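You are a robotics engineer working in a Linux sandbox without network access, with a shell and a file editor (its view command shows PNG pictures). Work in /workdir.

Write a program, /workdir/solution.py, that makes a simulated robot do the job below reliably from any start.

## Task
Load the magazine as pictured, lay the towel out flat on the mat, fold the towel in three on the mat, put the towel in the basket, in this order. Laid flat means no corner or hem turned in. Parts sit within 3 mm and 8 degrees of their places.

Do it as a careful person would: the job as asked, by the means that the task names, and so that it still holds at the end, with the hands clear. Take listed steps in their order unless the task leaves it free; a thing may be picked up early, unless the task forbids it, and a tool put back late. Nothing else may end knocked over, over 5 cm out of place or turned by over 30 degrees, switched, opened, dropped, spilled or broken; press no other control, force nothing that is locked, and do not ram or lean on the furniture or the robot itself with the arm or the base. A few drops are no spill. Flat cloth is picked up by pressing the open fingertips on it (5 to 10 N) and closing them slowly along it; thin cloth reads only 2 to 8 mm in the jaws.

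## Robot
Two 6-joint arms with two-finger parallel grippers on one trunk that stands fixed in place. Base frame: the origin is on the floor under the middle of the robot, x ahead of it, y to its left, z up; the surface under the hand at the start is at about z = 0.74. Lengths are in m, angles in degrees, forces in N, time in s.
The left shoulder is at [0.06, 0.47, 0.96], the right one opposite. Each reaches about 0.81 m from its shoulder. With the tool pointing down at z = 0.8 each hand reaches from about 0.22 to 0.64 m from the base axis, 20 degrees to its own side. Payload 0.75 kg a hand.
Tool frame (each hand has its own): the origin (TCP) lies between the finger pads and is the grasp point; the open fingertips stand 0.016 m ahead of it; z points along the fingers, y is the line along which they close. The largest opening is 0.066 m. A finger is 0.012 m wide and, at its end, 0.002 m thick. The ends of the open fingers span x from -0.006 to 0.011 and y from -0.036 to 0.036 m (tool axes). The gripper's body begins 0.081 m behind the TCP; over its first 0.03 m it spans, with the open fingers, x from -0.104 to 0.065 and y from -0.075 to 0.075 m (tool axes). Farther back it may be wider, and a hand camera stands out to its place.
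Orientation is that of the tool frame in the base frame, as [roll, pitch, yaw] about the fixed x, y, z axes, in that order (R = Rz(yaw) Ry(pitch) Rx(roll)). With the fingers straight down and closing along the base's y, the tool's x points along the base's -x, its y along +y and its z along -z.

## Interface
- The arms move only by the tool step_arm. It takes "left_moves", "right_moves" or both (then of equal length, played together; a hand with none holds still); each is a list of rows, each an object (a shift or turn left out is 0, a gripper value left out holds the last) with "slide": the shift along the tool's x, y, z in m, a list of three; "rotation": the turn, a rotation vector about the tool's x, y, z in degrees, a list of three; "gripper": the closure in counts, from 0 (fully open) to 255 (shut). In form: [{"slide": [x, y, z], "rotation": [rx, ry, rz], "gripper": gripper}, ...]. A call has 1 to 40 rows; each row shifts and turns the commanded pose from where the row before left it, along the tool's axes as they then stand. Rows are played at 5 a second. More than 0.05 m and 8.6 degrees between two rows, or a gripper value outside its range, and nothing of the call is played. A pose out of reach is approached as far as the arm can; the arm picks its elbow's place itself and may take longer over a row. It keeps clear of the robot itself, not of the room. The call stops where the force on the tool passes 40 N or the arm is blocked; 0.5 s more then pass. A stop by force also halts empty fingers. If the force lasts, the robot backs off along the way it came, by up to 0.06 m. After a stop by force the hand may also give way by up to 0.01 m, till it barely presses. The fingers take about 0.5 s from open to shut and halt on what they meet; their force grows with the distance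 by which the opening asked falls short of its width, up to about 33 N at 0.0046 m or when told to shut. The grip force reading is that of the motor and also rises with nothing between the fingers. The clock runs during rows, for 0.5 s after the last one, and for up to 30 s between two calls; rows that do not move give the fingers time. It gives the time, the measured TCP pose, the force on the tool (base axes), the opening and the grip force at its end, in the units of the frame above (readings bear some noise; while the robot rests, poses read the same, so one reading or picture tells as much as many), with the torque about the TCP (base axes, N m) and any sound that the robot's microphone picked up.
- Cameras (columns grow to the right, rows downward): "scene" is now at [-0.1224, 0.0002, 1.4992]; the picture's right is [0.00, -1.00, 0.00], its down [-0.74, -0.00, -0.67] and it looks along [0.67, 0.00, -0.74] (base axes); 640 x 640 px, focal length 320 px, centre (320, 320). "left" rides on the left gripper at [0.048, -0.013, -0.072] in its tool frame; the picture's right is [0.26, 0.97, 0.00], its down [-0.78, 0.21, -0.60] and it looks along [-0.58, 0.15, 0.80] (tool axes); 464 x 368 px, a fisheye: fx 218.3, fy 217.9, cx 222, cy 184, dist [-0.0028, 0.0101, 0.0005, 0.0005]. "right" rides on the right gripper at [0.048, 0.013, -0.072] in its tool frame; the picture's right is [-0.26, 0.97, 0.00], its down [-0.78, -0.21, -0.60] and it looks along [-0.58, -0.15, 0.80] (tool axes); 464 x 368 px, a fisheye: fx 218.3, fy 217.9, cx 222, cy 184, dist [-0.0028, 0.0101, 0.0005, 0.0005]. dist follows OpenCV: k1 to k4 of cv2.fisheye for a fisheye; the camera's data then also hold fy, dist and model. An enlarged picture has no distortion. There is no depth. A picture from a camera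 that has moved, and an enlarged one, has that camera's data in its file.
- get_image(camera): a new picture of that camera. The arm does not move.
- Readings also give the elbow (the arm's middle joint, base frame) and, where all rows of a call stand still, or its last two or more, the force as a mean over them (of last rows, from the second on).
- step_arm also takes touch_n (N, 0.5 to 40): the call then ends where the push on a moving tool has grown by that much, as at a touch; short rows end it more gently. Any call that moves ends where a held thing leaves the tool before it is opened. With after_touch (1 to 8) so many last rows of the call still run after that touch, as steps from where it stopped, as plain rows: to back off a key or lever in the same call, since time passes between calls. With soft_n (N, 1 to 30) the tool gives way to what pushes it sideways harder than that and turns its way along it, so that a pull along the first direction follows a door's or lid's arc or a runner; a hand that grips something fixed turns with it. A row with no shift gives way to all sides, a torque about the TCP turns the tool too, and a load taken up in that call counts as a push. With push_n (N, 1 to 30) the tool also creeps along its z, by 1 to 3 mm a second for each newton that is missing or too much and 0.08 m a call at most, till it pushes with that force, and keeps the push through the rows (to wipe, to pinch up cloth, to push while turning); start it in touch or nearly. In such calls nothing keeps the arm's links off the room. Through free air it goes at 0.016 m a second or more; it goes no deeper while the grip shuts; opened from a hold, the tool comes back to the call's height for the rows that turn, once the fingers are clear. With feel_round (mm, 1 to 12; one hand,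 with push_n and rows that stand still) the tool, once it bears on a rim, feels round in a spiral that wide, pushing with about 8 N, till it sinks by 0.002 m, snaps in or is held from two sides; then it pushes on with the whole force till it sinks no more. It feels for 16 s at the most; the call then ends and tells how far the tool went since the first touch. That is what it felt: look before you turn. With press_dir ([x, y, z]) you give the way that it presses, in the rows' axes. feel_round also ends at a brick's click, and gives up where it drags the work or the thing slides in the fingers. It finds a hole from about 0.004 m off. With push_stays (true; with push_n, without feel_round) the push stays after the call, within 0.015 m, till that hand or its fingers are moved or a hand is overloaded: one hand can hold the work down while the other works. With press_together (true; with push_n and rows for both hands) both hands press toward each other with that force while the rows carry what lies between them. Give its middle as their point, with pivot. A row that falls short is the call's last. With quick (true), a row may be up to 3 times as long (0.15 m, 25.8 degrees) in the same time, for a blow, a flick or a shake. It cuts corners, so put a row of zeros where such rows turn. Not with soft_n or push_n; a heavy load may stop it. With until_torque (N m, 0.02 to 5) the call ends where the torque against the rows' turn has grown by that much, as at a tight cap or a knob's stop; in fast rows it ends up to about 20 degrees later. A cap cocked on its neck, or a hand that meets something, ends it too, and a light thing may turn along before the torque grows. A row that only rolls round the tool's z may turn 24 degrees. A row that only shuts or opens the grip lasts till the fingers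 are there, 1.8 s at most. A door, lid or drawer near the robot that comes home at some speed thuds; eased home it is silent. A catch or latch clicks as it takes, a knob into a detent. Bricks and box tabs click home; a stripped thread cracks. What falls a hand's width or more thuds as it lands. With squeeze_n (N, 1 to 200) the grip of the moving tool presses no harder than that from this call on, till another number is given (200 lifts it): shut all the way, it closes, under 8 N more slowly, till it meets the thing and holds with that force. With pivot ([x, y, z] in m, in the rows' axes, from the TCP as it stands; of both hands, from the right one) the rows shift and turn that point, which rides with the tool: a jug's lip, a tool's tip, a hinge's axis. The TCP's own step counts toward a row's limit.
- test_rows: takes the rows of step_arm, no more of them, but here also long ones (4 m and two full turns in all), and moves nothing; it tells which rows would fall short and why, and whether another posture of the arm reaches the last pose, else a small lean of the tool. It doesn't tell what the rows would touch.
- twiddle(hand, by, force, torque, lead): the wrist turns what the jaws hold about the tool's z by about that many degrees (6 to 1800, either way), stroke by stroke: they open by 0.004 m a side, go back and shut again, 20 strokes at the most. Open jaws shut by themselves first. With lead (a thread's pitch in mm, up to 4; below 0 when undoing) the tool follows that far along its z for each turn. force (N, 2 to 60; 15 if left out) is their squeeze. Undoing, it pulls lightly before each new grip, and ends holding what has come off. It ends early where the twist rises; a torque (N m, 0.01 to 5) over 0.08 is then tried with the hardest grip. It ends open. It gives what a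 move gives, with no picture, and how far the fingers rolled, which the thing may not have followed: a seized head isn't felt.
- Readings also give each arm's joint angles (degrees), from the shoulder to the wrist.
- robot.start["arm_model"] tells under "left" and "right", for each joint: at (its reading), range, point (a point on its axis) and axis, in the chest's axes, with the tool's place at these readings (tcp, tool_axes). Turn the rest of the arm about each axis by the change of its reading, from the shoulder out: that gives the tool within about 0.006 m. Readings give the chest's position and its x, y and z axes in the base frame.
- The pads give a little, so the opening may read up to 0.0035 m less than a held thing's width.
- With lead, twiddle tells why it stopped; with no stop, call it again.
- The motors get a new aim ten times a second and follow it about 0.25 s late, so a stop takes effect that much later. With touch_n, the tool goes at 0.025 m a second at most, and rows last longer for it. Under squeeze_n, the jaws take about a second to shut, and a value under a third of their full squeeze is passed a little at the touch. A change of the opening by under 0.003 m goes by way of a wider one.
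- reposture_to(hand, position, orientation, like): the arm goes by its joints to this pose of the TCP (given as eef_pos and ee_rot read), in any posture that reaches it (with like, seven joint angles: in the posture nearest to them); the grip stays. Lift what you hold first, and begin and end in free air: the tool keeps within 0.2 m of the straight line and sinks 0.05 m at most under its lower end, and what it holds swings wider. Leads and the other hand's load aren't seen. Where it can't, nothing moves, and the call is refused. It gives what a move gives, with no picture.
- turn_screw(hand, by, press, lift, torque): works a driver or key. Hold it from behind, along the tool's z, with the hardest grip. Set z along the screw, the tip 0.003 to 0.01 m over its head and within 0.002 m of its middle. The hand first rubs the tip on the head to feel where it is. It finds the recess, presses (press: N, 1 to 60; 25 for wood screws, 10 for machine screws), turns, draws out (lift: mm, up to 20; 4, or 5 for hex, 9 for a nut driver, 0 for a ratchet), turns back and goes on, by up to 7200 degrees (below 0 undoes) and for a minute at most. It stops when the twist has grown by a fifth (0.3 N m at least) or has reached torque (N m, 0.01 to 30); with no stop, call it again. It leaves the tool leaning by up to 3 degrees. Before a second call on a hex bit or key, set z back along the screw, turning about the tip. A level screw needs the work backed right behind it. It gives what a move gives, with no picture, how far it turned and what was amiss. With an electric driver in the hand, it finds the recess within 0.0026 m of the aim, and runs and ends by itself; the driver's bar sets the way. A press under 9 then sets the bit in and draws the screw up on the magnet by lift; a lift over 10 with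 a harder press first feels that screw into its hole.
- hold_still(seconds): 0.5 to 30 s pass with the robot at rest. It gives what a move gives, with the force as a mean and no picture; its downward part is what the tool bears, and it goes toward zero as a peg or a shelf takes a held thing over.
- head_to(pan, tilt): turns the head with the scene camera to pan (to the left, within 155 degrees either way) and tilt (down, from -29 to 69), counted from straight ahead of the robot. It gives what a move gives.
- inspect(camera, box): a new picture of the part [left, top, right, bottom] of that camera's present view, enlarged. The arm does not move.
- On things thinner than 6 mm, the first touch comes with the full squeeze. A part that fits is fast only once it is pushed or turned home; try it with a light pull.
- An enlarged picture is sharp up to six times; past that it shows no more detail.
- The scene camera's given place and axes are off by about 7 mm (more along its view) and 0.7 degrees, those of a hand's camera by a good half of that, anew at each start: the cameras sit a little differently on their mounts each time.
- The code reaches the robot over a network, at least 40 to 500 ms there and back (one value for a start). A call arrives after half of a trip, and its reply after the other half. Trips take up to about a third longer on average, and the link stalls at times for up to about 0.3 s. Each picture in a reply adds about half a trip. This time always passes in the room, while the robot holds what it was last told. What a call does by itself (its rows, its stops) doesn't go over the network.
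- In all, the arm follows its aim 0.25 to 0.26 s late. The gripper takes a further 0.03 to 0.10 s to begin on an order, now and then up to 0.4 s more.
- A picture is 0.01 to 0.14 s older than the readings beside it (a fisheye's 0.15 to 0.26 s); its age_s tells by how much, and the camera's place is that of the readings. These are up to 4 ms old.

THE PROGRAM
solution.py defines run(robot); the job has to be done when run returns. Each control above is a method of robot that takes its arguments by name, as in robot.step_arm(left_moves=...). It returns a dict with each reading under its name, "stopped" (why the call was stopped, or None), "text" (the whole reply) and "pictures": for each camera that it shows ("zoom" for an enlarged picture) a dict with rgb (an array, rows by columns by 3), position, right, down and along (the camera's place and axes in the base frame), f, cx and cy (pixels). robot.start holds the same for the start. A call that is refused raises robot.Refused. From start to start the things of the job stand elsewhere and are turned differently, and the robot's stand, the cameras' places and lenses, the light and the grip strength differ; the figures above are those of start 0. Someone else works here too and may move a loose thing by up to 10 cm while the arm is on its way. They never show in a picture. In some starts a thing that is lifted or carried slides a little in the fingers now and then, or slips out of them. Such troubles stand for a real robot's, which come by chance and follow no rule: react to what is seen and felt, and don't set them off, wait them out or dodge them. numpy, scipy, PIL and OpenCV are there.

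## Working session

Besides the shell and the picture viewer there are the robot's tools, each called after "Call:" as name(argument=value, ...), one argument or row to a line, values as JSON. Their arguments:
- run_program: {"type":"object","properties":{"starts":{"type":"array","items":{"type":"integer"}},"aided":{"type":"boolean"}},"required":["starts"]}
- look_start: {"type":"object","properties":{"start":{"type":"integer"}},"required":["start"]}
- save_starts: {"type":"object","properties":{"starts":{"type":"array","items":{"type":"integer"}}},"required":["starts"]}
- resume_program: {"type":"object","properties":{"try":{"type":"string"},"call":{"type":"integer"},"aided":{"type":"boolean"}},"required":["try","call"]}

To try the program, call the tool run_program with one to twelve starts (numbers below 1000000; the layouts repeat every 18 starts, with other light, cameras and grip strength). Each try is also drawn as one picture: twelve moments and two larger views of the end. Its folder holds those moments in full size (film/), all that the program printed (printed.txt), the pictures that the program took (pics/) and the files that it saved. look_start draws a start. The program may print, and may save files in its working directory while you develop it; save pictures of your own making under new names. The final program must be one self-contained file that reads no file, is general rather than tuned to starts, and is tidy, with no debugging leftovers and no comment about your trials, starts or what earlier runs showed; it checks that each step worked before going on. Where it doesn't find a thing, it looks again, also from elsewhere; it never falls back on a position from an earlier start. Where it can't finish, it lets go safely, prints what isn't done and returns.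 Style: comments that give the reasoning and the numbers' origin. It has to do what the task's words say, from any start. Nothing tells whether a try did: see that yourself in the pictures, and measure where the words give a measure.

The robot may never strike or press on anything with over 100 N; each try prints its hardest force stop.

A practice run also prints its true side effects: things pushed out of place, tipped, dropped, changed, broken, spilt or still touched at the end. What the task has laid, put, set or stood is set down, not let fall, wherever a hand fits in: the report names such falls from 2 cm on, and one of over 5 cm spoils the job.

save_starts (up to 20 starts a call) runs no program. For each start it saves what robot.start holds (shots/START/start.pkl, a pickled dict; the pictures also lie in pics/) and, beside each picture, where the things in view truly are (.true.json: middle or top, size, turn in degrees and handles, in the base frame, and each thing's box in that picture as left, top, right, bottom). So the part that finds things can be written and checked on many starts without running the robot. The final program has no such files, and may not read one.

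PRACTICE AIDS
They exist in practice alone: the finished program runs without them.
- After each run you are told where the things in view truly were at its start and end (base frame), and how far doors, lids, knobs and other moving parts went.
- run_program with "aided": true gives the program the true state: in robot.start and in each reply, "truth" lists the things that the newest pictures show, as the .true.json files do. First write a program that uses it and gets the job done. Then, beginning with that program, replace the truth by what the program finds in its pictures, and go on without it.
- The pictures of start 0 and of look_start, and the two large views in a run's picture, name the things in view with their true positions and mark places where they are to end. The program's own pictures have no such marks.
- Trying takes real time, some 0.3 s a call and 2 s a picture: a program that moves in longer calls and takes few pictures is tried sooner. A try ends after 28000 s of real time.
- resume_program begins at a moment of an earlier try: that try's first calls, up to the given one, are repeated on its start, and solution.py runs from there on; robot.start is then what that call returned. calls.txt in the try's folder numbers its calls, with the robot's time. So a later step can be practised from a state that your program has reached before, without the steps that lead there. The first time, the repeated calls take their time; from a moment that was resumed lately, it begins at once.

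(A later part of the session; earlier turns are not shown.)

```bash
cd /workdir && ls && wc -l src/*.py && cat build.sh mk.sh lg.sh && cat dev/tr_tow.py dev/e24.py
```

```text
build.sh
chk.py
dev
dv.py
fits.pkl
lg.sh
lib.py
m.png
m0.png
m1.png
m2.png
mk.sh
mkstate.py
mock.py
mont.py
o1.txt
o2.txt
pics
plot.py
pst.py
runs
sh.py
shots
solution.py
src
src_034
start0
t1.py
t10.py
t11.py
t12.py
t13.py
t14.py
t15.py
t16.py
t17.py
t18.py
t2.py
t20.py
t21.py
t22.py
t3.py
t4.py
t5.py
t6.py
t6b.py
t7.py
t8.py
t9.py
   202 src/a_geometry.py
   337 src/b_arm.py
   206 src/c_calibration.py
   310 src/d_room.py
   372 src/e_magazine.py
   105 src/f_towel.py
   317 src/g_hands.py
   289 src/h_laundry.py
  2138 total
#!/bin/bash
# usage: build.sh experiment.py   (dev build)
cd /workdir; cat src/[a-y]_*.py > lib.py; cat lib.py dev/hooks.py "$@" > solution.py; python3 chk.py solution.py
#!/bin/bash
cd /workdir; (python3 mock.py 0,1,2,3,4,5,6,7,8 > o1.txt 2>&1 & python3 mock.py 9,10,11,12,13,14,15,16,17 > o2.txt 2>&1; wait); cat o1.txt o2.txt | cut -c1-${1:-420}
#!/bin/bash
# lg.sh RUN pattern width starts...
r=$1; p=$2; w=$3; shift 3
for s in "$@"; do echo == $s; grep -E "$p" runs/${r}_start$s/log.txt | sed 's/array//g; s/^\[[0-9]* #/[/; s/np.float64//g; s/the commanded pose is now the measured one//' | cut -c1-$w; done
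def cs(c): return '(%d,%d) %d° %d/%d'%(*c.point[:2]*1e3,c.angle,*np.array(c.lengths)*1e3)
def _pn(s,a,r):
    return '; '.join('%s at %s close %d lean %d open %d -> %.1f slope %.1f'%(arm.name,mm(g.p[:2]),heading(g.inward),np.degrees(np.arccos(-g.R[2,2])),g.opening*1e3,arm.opening*1e3,g.slope) for arm,g in a[0].items())
trace(Hands,'pinch',_pn)
def _see(s,a,r):
    tt(); b=r.box(); return 'area %.2f box %s %s %.0f '%(r.share,mm(b.centre[:2]),mm(b.size),b.yaw)+(str([mm(x).round() for x in r.hems()]) if r.share>0.8 else '')+' | '.join(cs(c)+' d%.2f'%r.doubt(c) for c in r.corners)
trace(Hands,'see',_see)
trace(Hands,'tug',lambda s,a,r:(tt(),[[mm(p[:2]) for p in x] for x in a[0].values()],r)[1:])
trace(Hands,'press',lambda s,a,r:[(k.name[0],mm(h),mm((k.pose()[0]-k.aim()[0])[2]),k.force[2]) for k,h in r.items()])
def _peek(s): s.rig.look_at([s.left.pose()[0]+[0,0.08,0.03],s.right.pose()[0]-[0,0.08,0.36]]); tt('hanging')
def _shake(s,v,pat,quick):
    r=s.rig.take(s.rig.robot.step_arm(quick=quick,**{a.name+'_moves':[{'slide':(a.command[1].T@np.array(v)*k).tolist()} for k in pat+[0]*8] for a in s.arms}))
    if r['stopped']:
        for a in s.arms: s.rig.anchor(a)
def _hang(s,a,r):
    _peek(s)
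    if a[1]>0.245:
        _shake(s,[-0.049,0,0],[1,1,-1,-1]*3,False); _peek(s)
        _shake(s,[-0.09,0,0],[1,-1]*5,True); _peek(s)
    return mm(r)
trace(Laundry,'hang',_hang)
trace(Laundry,'lay',lambda s,a,r:(mm(a[0][:2]),a[1]))
def tt(tag=''):
    rig=_RIG[0]; c,o=towel_truth(rig) if hasattr(rig,'truth') and hasattr(rig,'tshift') else (None,None)
    if c is not None: log('[%.0f #%d v%d]'%(rig.reply['time_s'],rig.robot.n,_N[0]),tag,'truth',((c-[0,0,0.744])*1000).round().astype(int).tolist(),o)

_m0=Hands.move
def _mv(s,*a,**k):
    import sys; f=sys._getframe(1); who=f.f_code.co_name
    r=_m0(s,*a,**k)
    if who=='pinch' and 'rows' in k and f.f_locals['force']<4:
        log('  close',[(x.name[0],mm(x.opening),mm(x.pose()[0]-x.aim()[0]),x.force) for x in a[0]])
    if who=='pinch' and 'rows' not in k and f.f_locals['force']<4: s.rig.close_up(s.right,s.right.pose()[0],0.08)
    if who=='lay_in_place' or (who=='lay' and sys._getframe(2).f_code.co_name!='x' and f.f_locals['way']<0 and len(a)>1):
        for x in s.arms: s.rig.close_up(x,x.pose()[0]+[0,0.02*x.side,0],0.06)
        tt('release')
    return r
Hands.move=_mv
def main(robot):
    rig,mat=begin(robot); rig.look(); room=Room(rig,mat); H=Laundry(rig,room); last=None; lays=0; done=[]
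    for k in range(16):
        try:
            cl=H.see(); cs_=cl.share>0.5 and H.near_corners(cl); log('ROUND',k,'call',rig.robot.n,last,cs_ and [cs(c) for c in cs_.values()])
            if rig.reply['time_s']>620 and last not in ('fold',): return
            if last in ('fold','stow') and cl.share<0.46 and mat.outside(cl.centre)<0: last='stow'; H.stow(cl); H.see(); return
            if last=='stow': return
            if cl.share>0.84 and last in ('lay','smooth'):
                if cl.share<0.97 and len(done)<3 and H.smooth(cl,done): last='smooth'; continue
                if cl.hems()[0].min()>0.278 or lays>=2: last='fold'; H.fold(cl); continue
            if cs_ and not (last=='lay' and cl.share<0.8): last='lay'; done=[]; lays+=1; H.lay_in_place(cs_)
            else: last='open'; H.open_out(cl)
        except Trouble as e:
            import traceback; log('TROUBLE',repr(e),[f.name for f in traceback.extract_tb(e.__traceback__)][1:]); H.give_up_hold()
```

```bash
cd /workdir && cat src/g_hands.py
```

```text
# ----------------------------------------------------------------------------
# Handling cloth
# ----------------------------------------------------------------------------

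PINCH = 0.048                   # the opening that a pinch starts from; narrower ones may raise no pleat
ROCK = 3                        # degrees, more than the slope that may lie unknown under the fingers
CLOTH_THICKNESS = 0.0035        # where fingers come to rest on it
SHOULDER_STIFFNESS = 300        # N m per rad, from the force readings against the depth of a command


def hand_points(p, R):
    return p + np.vstack([HAND_BODY, finger_points(0.03)[::3]]) @ R.T


def raised(pose, height):
    return pose[0] + height * UP, pose[1]


def tilted(R, towards, angle):
    """Tool axes with the fingers swung towards a level direction by so many degrees."""
    return turn(np.radians(angle) * np.cross(towards, UP)) @ R


class Grip:
    """A pinch at p with axes R. The inner finger stays in place, so that the rest of the towel
    is not pulled, and the outer one gathers the cloth. `slope` lowers the outer finger by so
    many degrees. At the edge of a stack it runs on the mat, `step` lower than the inner one,
    and so takes all layers along."""

    def __init__(self, p, R, opening, inward, slope, step):
        self.p, self.R, self.opening, self.inward, self.slope, self.step = p, R, opening, inward, slope, step

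    def pose(self, opening, rock=0):
        """The hand's pose when it has closed to an opening, or rocked onto its outer finger."""
        opening = max(opening, 2.2 * self.step, 0.002)      # a gathered stack lies double
        angle = self.slope + rock + np.degrees(np.arcsin(self.step / opening))
        inner = self.p + self.opening / 2 * self.inward + (self.step + opening * np.radians(max(rock, 0))) * UP
        return inner - opening / 2 * tilted(self.inward, self.inward, angle), tilted(self.R, self.inward, angle)

    def heights(self, p, R):
        """How high the inner and the outer finger stand when the open hand is at a pose."""
        return p[2] + np.array([0.5, -0.5]) * self.opening * R[2, 1] * np.sign(R[:, 1] @ self.inward)

    def course(self):
        """The poses between which the hand moves."""
        return [self.pose(self.opening, ROCK), self.pose(self.opening, -ROCK)] + self.poses(5 if self.step else 2)[1:]

    def poses(self, count):
        return [self.pose(opening) for opening in np.linspace(self.opening, 0, count)]


class Hands:
    """Pinching, carrying, laying and wiping cloth."""

    def __init__(self, rig, room):
        self.rig, self.room, self.mat = rig, room, room.mat
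        self.left, self.right = self.arms = rig.arms
        self.grips = {}             # by the arms that hold cloth
        self.slack = {}             # how far each hand last stood over its aim in free air

    def other(self, arm):
        return self.right if arm is self.left else self.left

    def see(self):
        """The towel as the head sees it, with the empty hands away: first found, then enlarged."""
        for arm in self.arms:
            if arm not in self.grips:
                withdraw(self.rig, self.room, arm)
        rough = Cloth(self.rig.look(), self.mat.centre * [1, 0, 1] + [0, -0.1, 0], 0.65, 0.003)
        low, high = rough.outline.min(0), rough.outline.max(0)
        centre, half = (low + high) / 2, (high - low).max() / 2 + 0.03
        return Cloth(self.rig.look_over(centre, half), centre, half + 0.02)

    def check_unmoved(self, cloth):
        """Someone may have moved the towel while the hands were on their way."""
        plan = cloth.plan
        view = self.rig.look_over(cloth.centre, plan.size * plan.cell / 2)
        red = plan.draw(view, CLOTH_Z, redness(view.rgb)) > RED
        if np.sum(red & (cv2.dilate(cloth.mask, disc(6)) == 0)) * plan.cell ** 2 > 0.0004:
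            raise Trouble("the towel has been moved")

    # --- poses ---

    def over(self, p, R, gap=0.0, opening=0.0):
        """The pose at which the lowest corner of the finger ends is `gap` over a layer of cloth at p."""
        ground = MAT_Z if self.mat.outside(p) < 0 else TABLE_Z
        lowest = 0.006 * abs(R[2, 0]) + (opening / 2 + 0.002) * abs(R[2, 1])
        return at_height(p, ground + CLOTH_THICKNESS + lowest + gap), R

    def reaching(self, arm, p, R):
        """A pose at p with axes R, leaned away from the shoulder as far as it takes to get there."""
        R = arm.leaned_out(p, R, int(100 - np.degrees(np.arccos(np.clip(-R[2, 2], -1, 1)))))
        if R is None:
            raise OutOfReach("the %s arm cannot hold the towel there" % arm.name)
        return p, R

    def turned(self, arm, angle, p):
        """Upright axes for the way to p, with the hand turned by an angle or as far as its wrist goes."""
        here, R = arm.aim()
        old, new = heading(here - arm.shoulder), heading(p - arm.shoulder)
        return pointing(new + np.clip(wrap(yaw_of(R) - old) + old - new + angle, -145, 145))

    def stance(self, arm, plan, yaw, slack, lean, opening=0.0, beside=None):
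        """Tool axes R with level jaws that let an arm work through the poses `plan(R)`, as near to
        `yaw` and `lean` as reach and room allow. The yaw may differ by `slack` degrees; with 90,
        any will do. `beside` holds the other hand's poses, if it is to move."""
        options = [(abs(tilt - lean) + abs(off) * (0.5 if slack == 90 else 1) + flip / 9, yaw + off + flip, tilt) for tilt in range(-12, 53, 4)
                   for off in range(-slack, slack + 1, 15) for flip in ((0, 180) if slack == 90 else (0,))]
        beside = np.vstack([hand_points(*pose) for pose in beside or [self.other(arm).aim()]])
        for _, turned, tilt in sorted(options):
            try:
                poses = plan(pointing(turned, tilt))
                poses = [raised(poses[0], 0.05)] + poses + [raised(poses[-1], 0.035)]
                # A nearly straight wrist turns wildly; 1 cm of reach is kept for corrections.
                if (all(abs(arm.solve(p + extra * unit(p - arm.shoulder), R)[4]) > np.radians(10) for p, R in poses for extra in (0.01, -0.01))
                        and all(cdist(hand_points(*pose), beside).min() > 0.018 for pose in poses[1:-1])
                        and self.room.passable(arm, arm.solve(*poses[0]), poses, opening, margin=0.003)):
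                    return pointing(turned, tilt)
            except OutOfReach:
                continue
        raise OutOfReach("the %s hand cannot get at the towel" % arm.name)

    # --- motions ---

    def move(self, *stages, **options):
        """Go through stages {arm: pose}, and make sure that what was held still is."""
        paths = {arm: [stage[arm] for stage in stages] for arm in stages[0]}
        try:
            reason = self.rig.move(paths, persist=True, **options)
        except OutOfReach:          # a straight line would wind the wrist up
            reason = self.rig.move(paths, persist=True, **{**options, "swing": True})
        if reason:
            raise Trouble("a move was cut short (%s)" % reason)
        for arm in self.grips:
            if not self.holds(arm):
                raise Trouble("the towel slipped from the %s hand" % arm.name)

    def holds(self, arm):
        """Thin cloth reads 2 to 8 mm in the jaws, and empty jaws 0."""
        return arm.opening > 0.0008

    def hover(self, arm, pose, opening):
        travel(self.rig, self.room, arm, *raised(pose, 0.05), opening, TABLE_Z + 0.11)

    def rise(self, arms):
        """Go 4 cm up, leaning further where the reach ends."""
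        self.move({arm: self.reaching(arm, *raised(arm.aim(), 0.04)) for arm in arms}, speed=0.08)

    def shortfall(self, arm, force):
        """How much deeper a hand must be sent to press with this force. The force readings are
        mostly friction, but a soft arm presses by staying behind its aim."""
        p, aim = arm.pose()[0], arm.aim()[0]
        return force * norm((aim - arm.shoulder)[:2]) ** 2 / SHOULDER_STIFFNESS + self.slack[arm] - (p - aim)[2]

    def press(self, poses, force, opening=None, start=0.008):
        """Come down on the cloth from `start` over these poses, till each hand presses with this
        force. Returns how far over the poses the aims must lie for that."""
        heights = dict.fromkeys(poses, start)
        self.move({arm: raised(pose, start) for arm, pose in poses.items()}, speed=0.08, opening=opening, rest=1)
        self.slack = {arm: np.clip((arm.pose()[0] - arm.aim()[0])[2], -0.002, 0.002) for arm in poses}
        for _ in range(12):
            missing = {arm: self.shortfall(arm, force) for arm in poses}
            # 4 mm over the expected top, a hand that is behind has not necessarily met anything.
            going = [arm for arm in poses if missing[arm] > (0.0007 if heights[arm] < 0.004 else -0.002)]
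            if not going:
                return {arm: heights[arm] - missing[arm] for arm in poses}
            for arm in going:
                heights[arm] -= np.clip(missing[arm] + 0.001, 0.002, 0.005)
            self.move({arm: raised(pose, heights[arm]) for arm, pose in poses.items()}, speed=0.03, rest=1)
        raise Trouble("the fingers met nothing")

    def grip_for(self, p, R, opening, inward, step=0.0):
        inward = unit(at_height(R[:, 1], 0)) * np.sign(R[:, 1] @ inward)
        inner, outer = (self.over(p + sign * opening / 2 * inward, R, -CLOTH_THICKNESS if step else 0)[0][2] for sign in (1, -1))
        return Grip(at_height(p, inner), R, opening, inward, np.degrees((inner - outer) / opening), step)

    def level(self, grips, force, start):
        """Press both finger ends of each hand on the cloth. If only the outer one bore, the cloth
        would slide away under the other; if only the inner one, it would stay flat. So the hand
        rocks from one onto the other, and notes how high each stands. Returns as `press` does."""
        heights = self.press({arm: grip.pose(grip.opening, ROCK) for arm, grip in grips.items()}, force,
                             max(grip.opening for grip in grips.values()), start)
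        first = {arm: grip.heights(*arm.pose()) for arm, grip in grips.items()}
        self.move({arm: raised(grip.pose(grip.opening, -ROCK), heights[arm]) for arm, grip in grips.items()}, rows=3, rest=1)
        for arm, grip in grips.items():
            second = grip.heights(*arm.pose())
            # Midway between the two poses the inner finger was this much too high, and the outer one that much.
            inner, outer = (first[arm] - second) * [0.5, -0.5]
            grip.slope += np.clip(np.degrees((outer - inner) / grip.opening), -ROCK, ROCK)
            heights[arm] -= np.clip(self.shortfall(arm, force), -0.003, 0.003)
        return heights

    def pinch(self, grips, force=7, start=0.008):
        """From over the cloth: press the finger ends on it, close them along it in 2 s, and lift 2 cm."""
        heights = self.level(grips, force, start)
        opening = max(grip.opening for grip in grips.values())

        def stage(share):
            return {arm: raised(grip.pose(grip.opening * share), heights[arm]) for arm, grip in grips.items()}

        self.move(stage(1), rows=2)
        # A stack lifts the fingers as it is gathered, so the hand eases off on the way.
        for shares in np.array_split(np.linspace(0.9, 0, 10), 3 if any(grip.step for grip in grips.values()) else 1):
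            self.move(*map(stage, shares), opening=opening * shares[-1], rows=1, rest=2)
            for arm in grips:
                heights[arm] += max(-self.shortfall(arm, force) - 0.001, 0)
        self.move({arm: raised(grip.pose(0), max(heights[arm], 0) + 0.02) for arm, grip in grips.items()}, speed=0.06, rest=1)
        self.grips.update({arm: grip for arm, grip in grips.items() if self.holds(arm)})
        return all(arm in self.grips for arm in grips)

    def corner_grip(self, corner, R, attempt=0):
        """The pinch with these axes that has the fingers just inside a corner, by its margins.
        Each new attempt takes more cloth."""
        opening = PINCH + 0.006 * attempt
        across = unit(corner.legs[1] - (corner.legs[1] @ corner.legs[0]) * corner.legs[0])
        insets = [abs(leg @ R[:, 1]) * opening / 2 + margin for leg, margin in zip((corner.legs[0], across), corner.margins)]
        if corner.margins[0] > 0.03:
            p = corner.point + insets[0] * corner.legs[0] + insets[1] * across
        elif abs(corner.angle - 90) < 25:
            p = corner.point + insets[0] * corner.legs[0] + insets[1] * corner.legs[1]
        else:
            p = corner.point + (corner.margins[0] + opening / 2) * corner.inward
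        return self.grip_for(p, R, opening, corner.inward)

    def corner_stance(self, arm, corner, slack, beside=None):
        """Axes that close along a corner's first leg, with the hand facing away from its shoulder."""
        outward = heading(corner.point - arm.shoulder)
        return self.stance(arm, lambda R: self.corner_grip(corner, R, 2).course() + self.corner_grip(corner, R).poses(2),
                           outward + wrap(heading(corner.legs[0]) + 90 - outward, 180), slack, 4, PINCH, beside)

    def take(self, arm, corner, R):
        """Pinch a corner, as the hand's own camera sees it."""
        for attempt in range(3):
            grip = self.corner_grip(corner, R, attempt)
            self.hover(arm, grip.pose(grip.opening), MAX_OPENING)
            seen = Cloth(self.rig.close_up(arm, grip.p, 0.085), grip.p, 0.085)
            # A pinch that has failed may have pushed the corner along.
            near = [c.point for c in seen.corners
                    if norm(c.point - corner.point) < (0.055 if attempt else 0.025) and c.inward @ corner.inward > 0.7]
            if near:
                corner.point = min(near, key=lambda point: norm(point - corner.point))
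                grip = self.corner_grip(corner, R, attempt)
            if seen.depth(grip.p) < 0 or abs(seen.depth(corner.point)) > 0.025:
                raise Trouble("the towel's corner is not where it was")
            if self.pinch({arm: grip}):
                return
        raise Trouble("the %s hand got no hold of the towel" % arm.name)

    def take_anywhere(self, arm, cloth):
        """Pinch a heap that offers no corner, from a height that allows for many layers."""
        places = cloth.outline[::20] + 0.04 * unit(cloth.centre - cloth.outline[::20])
        for p in sorted(places[cloth.depth(places) > 0.02], key=lambda p: norm(p - arm.shoulder)):
            def grip(R):
                return self.grip_for(p, R, 0.056, cloth.centre - p)

            try:
                R = self.stance(arm, lambda R: grip(R).course(), heading(p - arm.shoulder), 90, 4, 0.056)
            except OutOfReach:
                continue
            self.hover(arm, raised(grip(R).pose(0.056), 0.03), MAX_OPENING)
            if self.pinch({arm: grip(R)}, start=0.03):
                return grip(R).inward
            raise Trouble("the %s hand got no hold of the towel" % arm.name)
        raise OutOfReach("the towel is out of the %s hand's reach" % arm.name)

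    def let_go(self, *arms):
        """Set the held cloth down, open the fingers and rise."""
        poses = {arm: [self.over(*arm.aim(), gap, 0.03) for gap in np.arange(0.005, 0.04, 0.004)] for arm in arms}
        self.move({arm: next((pose for pose in poses[arm] if self.room.clearance(*pose, 0.03) > 0.002), arm.aim()) for arm in arms}, speed=0.06)
        for arm in arms:
            del self.grips[arm]
        self.move({arm: arm.aim() for arm in arms}, opening=0.03, rest=2)
        self.rise(arms)

    def give_up_hold(self):
        """After a mishap: lay down whatever is held, as well as can be done from here."""
        held, self.grips = [arm for arm in self.grips if self.holds(arm)], {}
        for arm in held:
            p, R = arm.aim()
            for z in np.arange(MAT_Z + 0.02, p[2], 0.02):
                low = at_height(p, z), arm.leaned_out(at_height(p, z), R)
                if low[1] is not None and self.room.passable(arm, arm.goal, [low], 0.03):
                    self.rig.go(arm, *low, speed=0.12, persist=True)
                    break
        for arm in self.arms:
            self.rig.grip(arm, 0.03, 2)

    def fingertips(self, ways, force):
        """Press a fingertip of each hand, shut, on the first point of its way along the cloth.
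        Returns a function that gives the stage at a share of the ways."""
        axes, beside = {}, None
        for arm in sorted(ways, key=lambda arm: -norm(ways[arm][-1] - arm.shoulder)):
            axes[arm] = self.stance(arm, lambda R: [self.over(p, R) for p in ways[arm]], heading(ways[arm][0] - arm.shoulder),
                                    90, 16, beside=beside or [parked(self.other(arm))])
            beside = [self.over(p, axes[arm]) for p in ways[arm]]
        # The hand that is nearest to the other's place goes first.
        for arm in sorted(ways, key=lambda arm: norm(arm.aim()[0] - ways[self.other(arm)][0])):
            self.hover(arm, self.over(ways[arm][0], axes[arm]), 0.0)
        heights = self.press({arm: self.over(ways[arm][0], axes[arm]) for arm in ways}, force)
        return lambda share: {arm: self.over(start + share * (end - start), axes[arm], heights[arm]) for arm, (start, end) in ways.items()}

    def tug(self, ways):
        """Slide a fingertip of each hand from start to end, taking the cloth along.
        Cloth that is pulled too hard keeps wrinkles, so this ends once the hands fall behind."""
        stage = self.fingertips(ways, 3)

        def behind():
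            return sum((arm.aim()[0] - arm.pose()[0]) @ unit(end - start) for arm, (start, end) in ways.items())

        first, longest = behind(), max(norm(end - start) for start, end in ways.values())
        for share in np.linspace(0, 1, int(np.ceil(longest / 0.006)) + 1)[1:]:
            self.move(stage(share), speed=0.03, rest=1)
            if behind() - first > 0.016:
                break
        self.rise(ways)
```

```bash
cd /workdir && cat src/h_laundry.py
```

```text
# ----------------------------------------------------------------------------
# The towel: laying it flat, folding it and putting it away
# ----------------------------------------------------------------------------

def slope(span, drop):
    """(distance to go, height) along a run that lays hanging cloth down. The hand must go
    sideways faster than it sinks, or the cloth piles up under it; the last 3 cm pull it taut."""
    return [(0.03 + (span - 0.03) * share, drop * share) for share in (1, 0.75, 0.5, 0.25, 0)] + [(0, 0)]


class Laundry(Hands):
    """The three steps with the towel."""

    def __init__(self, rig, room):
        super().__init__(rig, room)
        self.ahead, self.across = self.mat.axes
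        # The towel is to lie towards the robot and its middle, where both hands reach it best:
        # 15 mm inside the mat's near edge, but 10 cm clear of the trunk.
        near = max(-MAT_SIDE / 2 + 0.015, TRUNK_X + 0.1 - self.mat.centre[0])
        self.place = Rectangle(self.mat.point([near + TOWEL_SIDE / 2, np.clip(-0.2 * self.mat.centre[1], -0.012, 0.012)]),
                               self.mat.yaw, [TOWEL_SIDE] * 2)
        self.tried = []             # where heaps have shown corners that were taken in vain

    # --- with one corner in the hand ---

    def trail(self, inward):
        """Let the towel hang from the right hand, then lay it along the front of the table while
        moving to the right. The corner that hung lowest ends up trailing, in the left hand's reach.
        The hand turns so that the way `inward` from its pinch trails too, or the towel would twist."""
        arm, (p, R) = self.right, self.right.aim()
        # The lane begins short of the magazine and stays in sight beyond the trunk.
        lane, first = max(self.mat.centre[0] - 0.06, 0.36), np.clip(self.mat.centre[1] + 0.17, 0.05, 0.12)
        # Along it the arm points about 40 degrees to the left, and the wrist turns 140 from there.
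        turned = pointing(40 + np.clip(wrap(yaw_of(R) + 90 - heading(inward) - 40), -140, 140))

        def stage(q, lean):
            return {arm: self.reaching(arm, q, tilted(turned, direction(heading(q - arm.shoulder)), lean))}

        self.move({arm: self.reaching(arm, at_height(p, TABLE_Z + 0.15), pointing(yaw_of(R)))}, speed=0.15, swing=True)
        stages = [stage(np.array([lane, first - 0.46 + left, TABLE_Z + 0.02 + height]), 120 * height) for left, height in slope(0.46, 0.38)]
        self.move(stage(np.array([lane, (p[1] + first) / 2, TABLE_Z + 0.44]), 50), stages[0], speed=0.2, swing=True, rest=4)
        self.move(*stages[1:], speed=0.15, swing=True)

    def hold_true_corner(self, cloth):
        """Get a real corner into the right hand, and return the opposite one. What looks like a
        corner on a heap may be a fold; then the towel trails short, and its tip is taken instead."""
        corners = sorted(cloth.corners, key=cloth.doubt)
        for _ in range(3):
            # The jaws close across the hem that will later be stretched between the hands.
            corners = [c.led_by(np.cross(c.inward, UP)) for c in corners if all(norm(c.point - p) > 0.015 for p in self.tried)]
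            try:
                corner, R = self.first_in_reach(self.right, corners)
            except OutOfReach:
                inward = self.take_anywhere(self.right, self.see())
            else:
                self.tried.append(corner.point)
                self.take(self.right, corner, R)
                inward = corner.inward
            self.tried = []
            self.trail(inward)
            held = self.right.pose()[0]
            tip = self.see().farthest(lambda outline: norm(outline - held))
            # The diagonal is 0.42 m, of which the pinch and the lifted end take up to 9 cm.
            if norm(tip.point - held) > 0.325:
                return tip
            self.let_go(self.right)
            corners = [tip]
        raise Trouble("no corner of the towel was found")

    def first_in_reach(self, arm, corners):
        """The first corner on the table that a hand can take, with the hand's axes."""
        for corner in corners:
            if self.mat.local(corner.point)[0] > -TABLE_EDGE:
                try:
                    return corner, self.corner_stance(arm, corner, 90)
                except OutOfReach:
                    continue
        raise OutOfReach("no corner of the towel is in the %s hand's reach" % arm.name)

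    # --- with two points in the hands ---

    def pair(self, middle, height, width, axes):
        """The stage with the hands on either side of `middle`."""
        return {arm: self.reaching(arm, at_height(middle + arm.side * width / 2 * self.across, MAT_Z + height), axes[arm])
                for arm in self.arms}

    def hang(self, middle, drop, axes, most):
        """Lift the towel clear and draw the hands apart till it is taut, which shows in their
        falling behind. Returns their distance."""
        width = min(norm(self.left.pose()[0] - self.right.pose()[0]), most)
        self.move({arm: self.reaching(arm, at_height(arm.aim()[0], TABLE_Z + 0.12), arm.aim()[1]) for arm in self.arms}, speed=0.12)
        self.move(self.pair(middle, drop + 0.07, width, axes), speed=0.15, rest=2)
        while width < most:
            width += 0.012
            self.move(self.pair(middle, drop + 0.07, width, axes), speed=0.06, rest=1)
            reached = norm(self.left.pose()[0] - self.right.pose()[0])
            if width - reached > 0.007:
                return reached - 0.003
        return width

    def lay(self, end, way, width, drop, axes):
        """Lay the hanging towel down, moving away from the robot (way 1) or towards it (-1) till
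        the hands are at `end`. The run-up is as long as the trunk, the card and the arms allow."""
        room = MAT_SIDE / 2 - self.mat.local(end)[0] if way < 0 else end[0] - TRUNK_X - 0.06
        for span in np.arange(min(room, drop + 0.07), 0.15, -0.01):
            try:
                stages = [self.pair(end - way * left * self.ahead, 0.015 + height, width, axes) for left, height in slope(span, drop)]
            except OutOfReach:
                continue
            self.move(stages[0], speed=0.15, rest=4)
            return self.move(*stages[1:], speed=0.12)
        raise OutOfReach("the towel cannot be laid there")

    def lay_away(self, drop, most):
        """Lay what hangs between the hands with its free end towards the robot."""
        middle = self.place.point([-0.06, 0])
        # Both hands turn with the line between them, so that neither twists its corner.
        angle = heading(self.across) - heading(self.left.aim()[0] - self.right.aim()[0])
        axes = {arm: self.turned(arm, angle, middle + arm.side * 0.13 * self.across) for arm in self.arms}
        width = self.hang(middle, drop, axes, most)
        side = min(0.17 - width / 2, max(-self.mat.centre[1], -0.02))       # short of the magazine
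        for far in np.arange(0.14, -0.05, -0.01):
            end = self.mat.point([far, side])
            poses = {arm: end + arm.side * width / 2 * self.across + 0.012 * UP for arm in self.arms}
            poses = {arm: (p, arm.leaned_out(p, axes[arm], 34)) for arm, p in poses.items()}
            if all(R is not None and self.room.clearance(p, R, 0.03) > 0.004 for p, R in poses.values()):
                return self.lay(end, 1, width, drop, axes)
        raise OutOfReach("there is no room to spread the towel")

    def open_out(self, cloth):
        """From any heap to a towel that lies roughly open, its near corners free.

        Held at a corner and on the far hem 7 cm from the opposite one, the towel hangs in two
        unequal flaps. Laid down so, the longer one is on top, and shows a corner next to the first."""
        tip = self.hold_true_corner(cloth)
        self.take(self.left, *self.first_in_reach(self.left, [tip.led_by(self.ahead, (0.04, 0.009))]))
        self.lay_away(0.24, 0.30)
        self.let_go(self.left)
        held = self.right.pose()[0]
        corner = self.see().farthest(lambda outline: -outline @ self.ahead)
        self.take(self.left, *self.first_in_reach(self.left, [corner.led_by(corner.point - held, (0.009, 0.014))]))
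        self.lay_away(0.26, 0.29)
        self.let_go(*self.arms)

    def near_corners(self, cloth):
        """The ends {arm: corner} of a whole hem that faces the robot, or None."""
        best = 0.3, None
        for first in cloth.corners:
            for second in cloth.corners:
                hem = first.point - second.point
                beyond = direction(heading(hem) - 90)
                if (0.21 < norm(hem) < 0.315 and beyond @ self.ahead > 0.6 and (cloth.centre - first.point) @ beyond > 0.06
                        and first.inward @ hem < 0 < second.inward @ hem and min(first.inward @ beyond, second.inward @ beyond) > 0.3):
                    doubt = (cloth.doubt(first) + cloth.doubt(second)) / 2 + 1.5 * abs(norm(hem) - TOWEL_SIDE) + 0.1 * (1 - beyond @ self.ahead)
                    if doubt < best[0]:
                        best = doubt, {self.left: first, self.right: second}
        return best[1]

    def lay_in_place(self, corners):
        """Take the near hem's ends, lay the towel on the mat and undo the two pinches. These close
        across that hem: their pleats then run along it, and the towel hangs at its full width."""
        beyond = np.cross(corners[self.left].point - corners[self.right].point, UP)
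        axes, beside = {}, [parked(self.right)]
        for arm in self.arms:
            axes[arm] = self.corner_stance(arm, corners[arm].led_by(beyond, (0.018, 0.014)), 30, beside)
            beside = self.corner_grip(corners[arm], axes[arm]).course()
        for arm in self.arms:
            self.take(arm, corners[arm], axes[arm])
        opening = max(grip.opening for grip in self.grips.values())
        end, half = self.place.point([-TOWEL_SIDE / 2 + 0.018 + opening, 0]), TOWEL_SIDE / 2 - 0.014

        def grip(arm, R):
            """The pinch that is played backwards, drawing the pleat out and 6 mm more."""
            return self.grip_for(end + arm.side * half * self.across - (opening + 0.006) / 2 * self.ahead, R, opening + 0.006, self.ahead)

        for arm in self.arms:
            yaw = yaw_of(axes[arm]) - heading(self.grips[arm].inward) + heading(self.ahead)
            axes[arm] = self.stance(arm, lambda R: grip(arm, R).course(), yaw, 0, 8, opening, [parked(self.other(arm))])
        half = self.hang(self.place.centre, 0.25, axes, 0.28) / 2
        self.lay(end, -1, 2 * half, 0.25, axes)
        grips, self.grips = {arm: grip(arm, axes[arm]) for arm in self.arms}, {}
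        heights = self.press({arm: grips[arm].pose(0) for arm in self.arms}, 5)
        # Rocked a little onto the outer fingers, the hands are sure to take the hem along.
        self.move(*[{arm: raised(grips[arm].pose(share * (opening + 0.006), 1.5), heights[arm]) for arm in self.arms}
                    for share in np.linspace(0.1, 1, 10)], opening=opening + 0.006, rows=1, rest=1)
        self.rise(self.arms)

    def smooth(self, cloth, done):
        """Pull the towel taut where it is narrowest, across or lengthwise, on a line that is not
        among those `done`. Returns whether there was one."""
        box = cloth.box()
        outline, lines = box.local(cloth.outline), []
        for axis in (0, 1):
            for station in np.linspace(-1, 1, 13) * (box.size[1 - axis] / 2 - 0.018):
                hems = outline[np.abs(outline[:, 1 - axis] - station) < 0.002, axis]
                if len(hems) and TOWEL_SIDE - np.ptp(hems) > 0.008 and all(a != axis or abs(s - station) > 0.03 for a, s in done):
                    lines.append((np.ptp(hems), axis, station, hems.min(), hems.max()))
        for _, axis, station, low, high in sorted(lines):
            middle, along = box.centre + station * box.axes[1 - axis], box.axes[axis]
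            # What the whole box lacks is made up mostly on the side that is wrinkled.
            rough = np.array([cloth.unevenness(middle + 0.7 * hem * along, 0.045) for hem in (high, low)]) ** 2
            ends = box.size[axis] / 2 + (TOWEL_SIDE - box.size[axis]) * rough / rough.sum()
            ways = [(middle + (hem - sign * 0.012) * along, middle + sign * (end - 0.008) * along)
                    for sign, hem, end in zip((1, -1), (high, low), ends)]
            try:
                self.tug(dict(zip(self.arms if axis == 1 or station > 0 else self.arms[::-1], ways)))
            except OutOfReach:
                continue
            done.append((axis, station))
            return True
        return False

    # --- folding ---

    def fold(self, cloth):
        """Fold in three like a Z, in one motion: both side hems are pinched a third from the far
        end, and that line is carried over to the near hem. The far third follows and ends on top."""
        box = cloth.box()
        ahead, third = box.axes[0], box.size[0] / 3
        radius = third - PINCH / 2
        # The hand rolls with the cloth by 25 degrees, or less where the trunk is in its way.
        roll = np.clip(450 * (box.centre[0] - box.size[0] / 2 - TRUNK_X - 0.09), 0, 25)

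        def grip(arm, R):
            return self.grip_for(box.point([third / 2, arm.side * (box.size[1] / 2 - 0.018)]), R, PINCH, -ahead)

        def arc(arm, R):
            """About the first crease."""
            poses = []
            for angle in (45, 70, 90, 115, 140, 160, 180):
                p = box.point([-third / 2 + radius * np.cos(np.radians(angle)), arm.side * (box.size[1] / 2 - 0.018)])
                height = max(0.005 + radius * np.sin(np.radians(angle)), 0.02)
                poses.append(self.reaching(arm, at_height(p, MAT_Z + height), tilted(pointing(yaw_of(R), 4), ahead, roll * angle / 180)))
            return poses

        axes, beside = {}, [parked(self.right)]
        for arm in self.arms:
            axes[arm] = self.stance(arm, lambda R: grip(arm, R).course() + arc(arm, R), box.yaw - 90 * arm.side, 30, 12, PINCH, beside)
            beside = grip(arm, axes[arm]).poses(2)
        grips = {arm: grip(arm, axes[arm]) for arm in self.arms}
        for arm in self.arms:
            self.hover(arm, grips[arm].pose(PINCH), PINCH)
        self.check_unmoved(cloth)
        if not (self.pinch(grips) or self.pinch({arm: grip(arm, axes[arm]) for arm in self.arms if arm not in self.grips})):
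            raise Trouble("a side of the towel was not caught")
        arcs = {arm: arc(arm, axes[arm]) for arm in self.arms}
        self.move(*[dict(zip(arcs, poses)) for poses in zip(*arcs.values())], speed=0.08)
        self.let_go(*self.arms)

    # --- the basket ---

    def stow(self, cloth):
        """Take the strip's right end and draw it over the basket's left rim. Its tail stays in
        touch with the table, which keeps the layers together."""
        arm, box, basket = self.right, cloth.box(), self.room.basket
        across, opening = box.axes[1], 0.064
        edge = box.point([-0.008, -box.size[1] / 2])

        def grip(R):
            return self.grip_for(edge + (opening / 2 - 0.006) * across, R, opening, across, 3 * CLOTH_THICKNESS)

        R = self.stance(arm, lambda R: grip(R).course(), box.yaw, 0, 24, opening / 2)
        self.hover(arm, grip(R).pose(opening), MAX_OPENING)
        self.check_unmoved(cloth)
        if not self.pinch({arm: grip(R)}, 3):
            raise Trouble("the folded towel was not caught")
        p = arm.aim()[0]
        self.move({arm: (p + 0.01 * across + 0.06 * UP, arm.aim()[1])}, speed=0.08)
        turned = rot_z(np.radians(basket.yaw + 90 - box.yaw)) @ R

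        def stage(u, height):
            return {arm: self.reaching(arm, at_height(basket.point([u, -0.012]), MAT_Z + height), turned)}

        for first in np.arange(-0.24, -0.07, 0.01):
            tail = basket.point([first - 0.08, 0.06]) + 0.05 * UP
            if self.room.gap(tail[None]) > 0.01 or first > -0.17:
                try:
                    stages = [stage(first, 0.34), stage(first, 0.275), stage(0.4 * first, 0.225)]
                    break
                except OutOfReach:
                    continue
        else:
            raise OutOfReach("the basket is too far away")
        self.move({arm: self.reaching(arm, at_height(p + 0.05 * across, MAT_Z + 0.2), R)},
                  {arm: self.reaching(arm, at_height(p + 0.05 * across + 0.04 * box.axes[0], MAT_Z + 0.34), R)}, stages[0], speed=0.12, swing=True, rest=4)
        self.move(*stages[1:], stage(0.02, 0.15), stage(0.08, 0.075), stage(0.122, 0.03), stage(0.112, 0.025), speed=0.1)
        self.let_go(arm)
```

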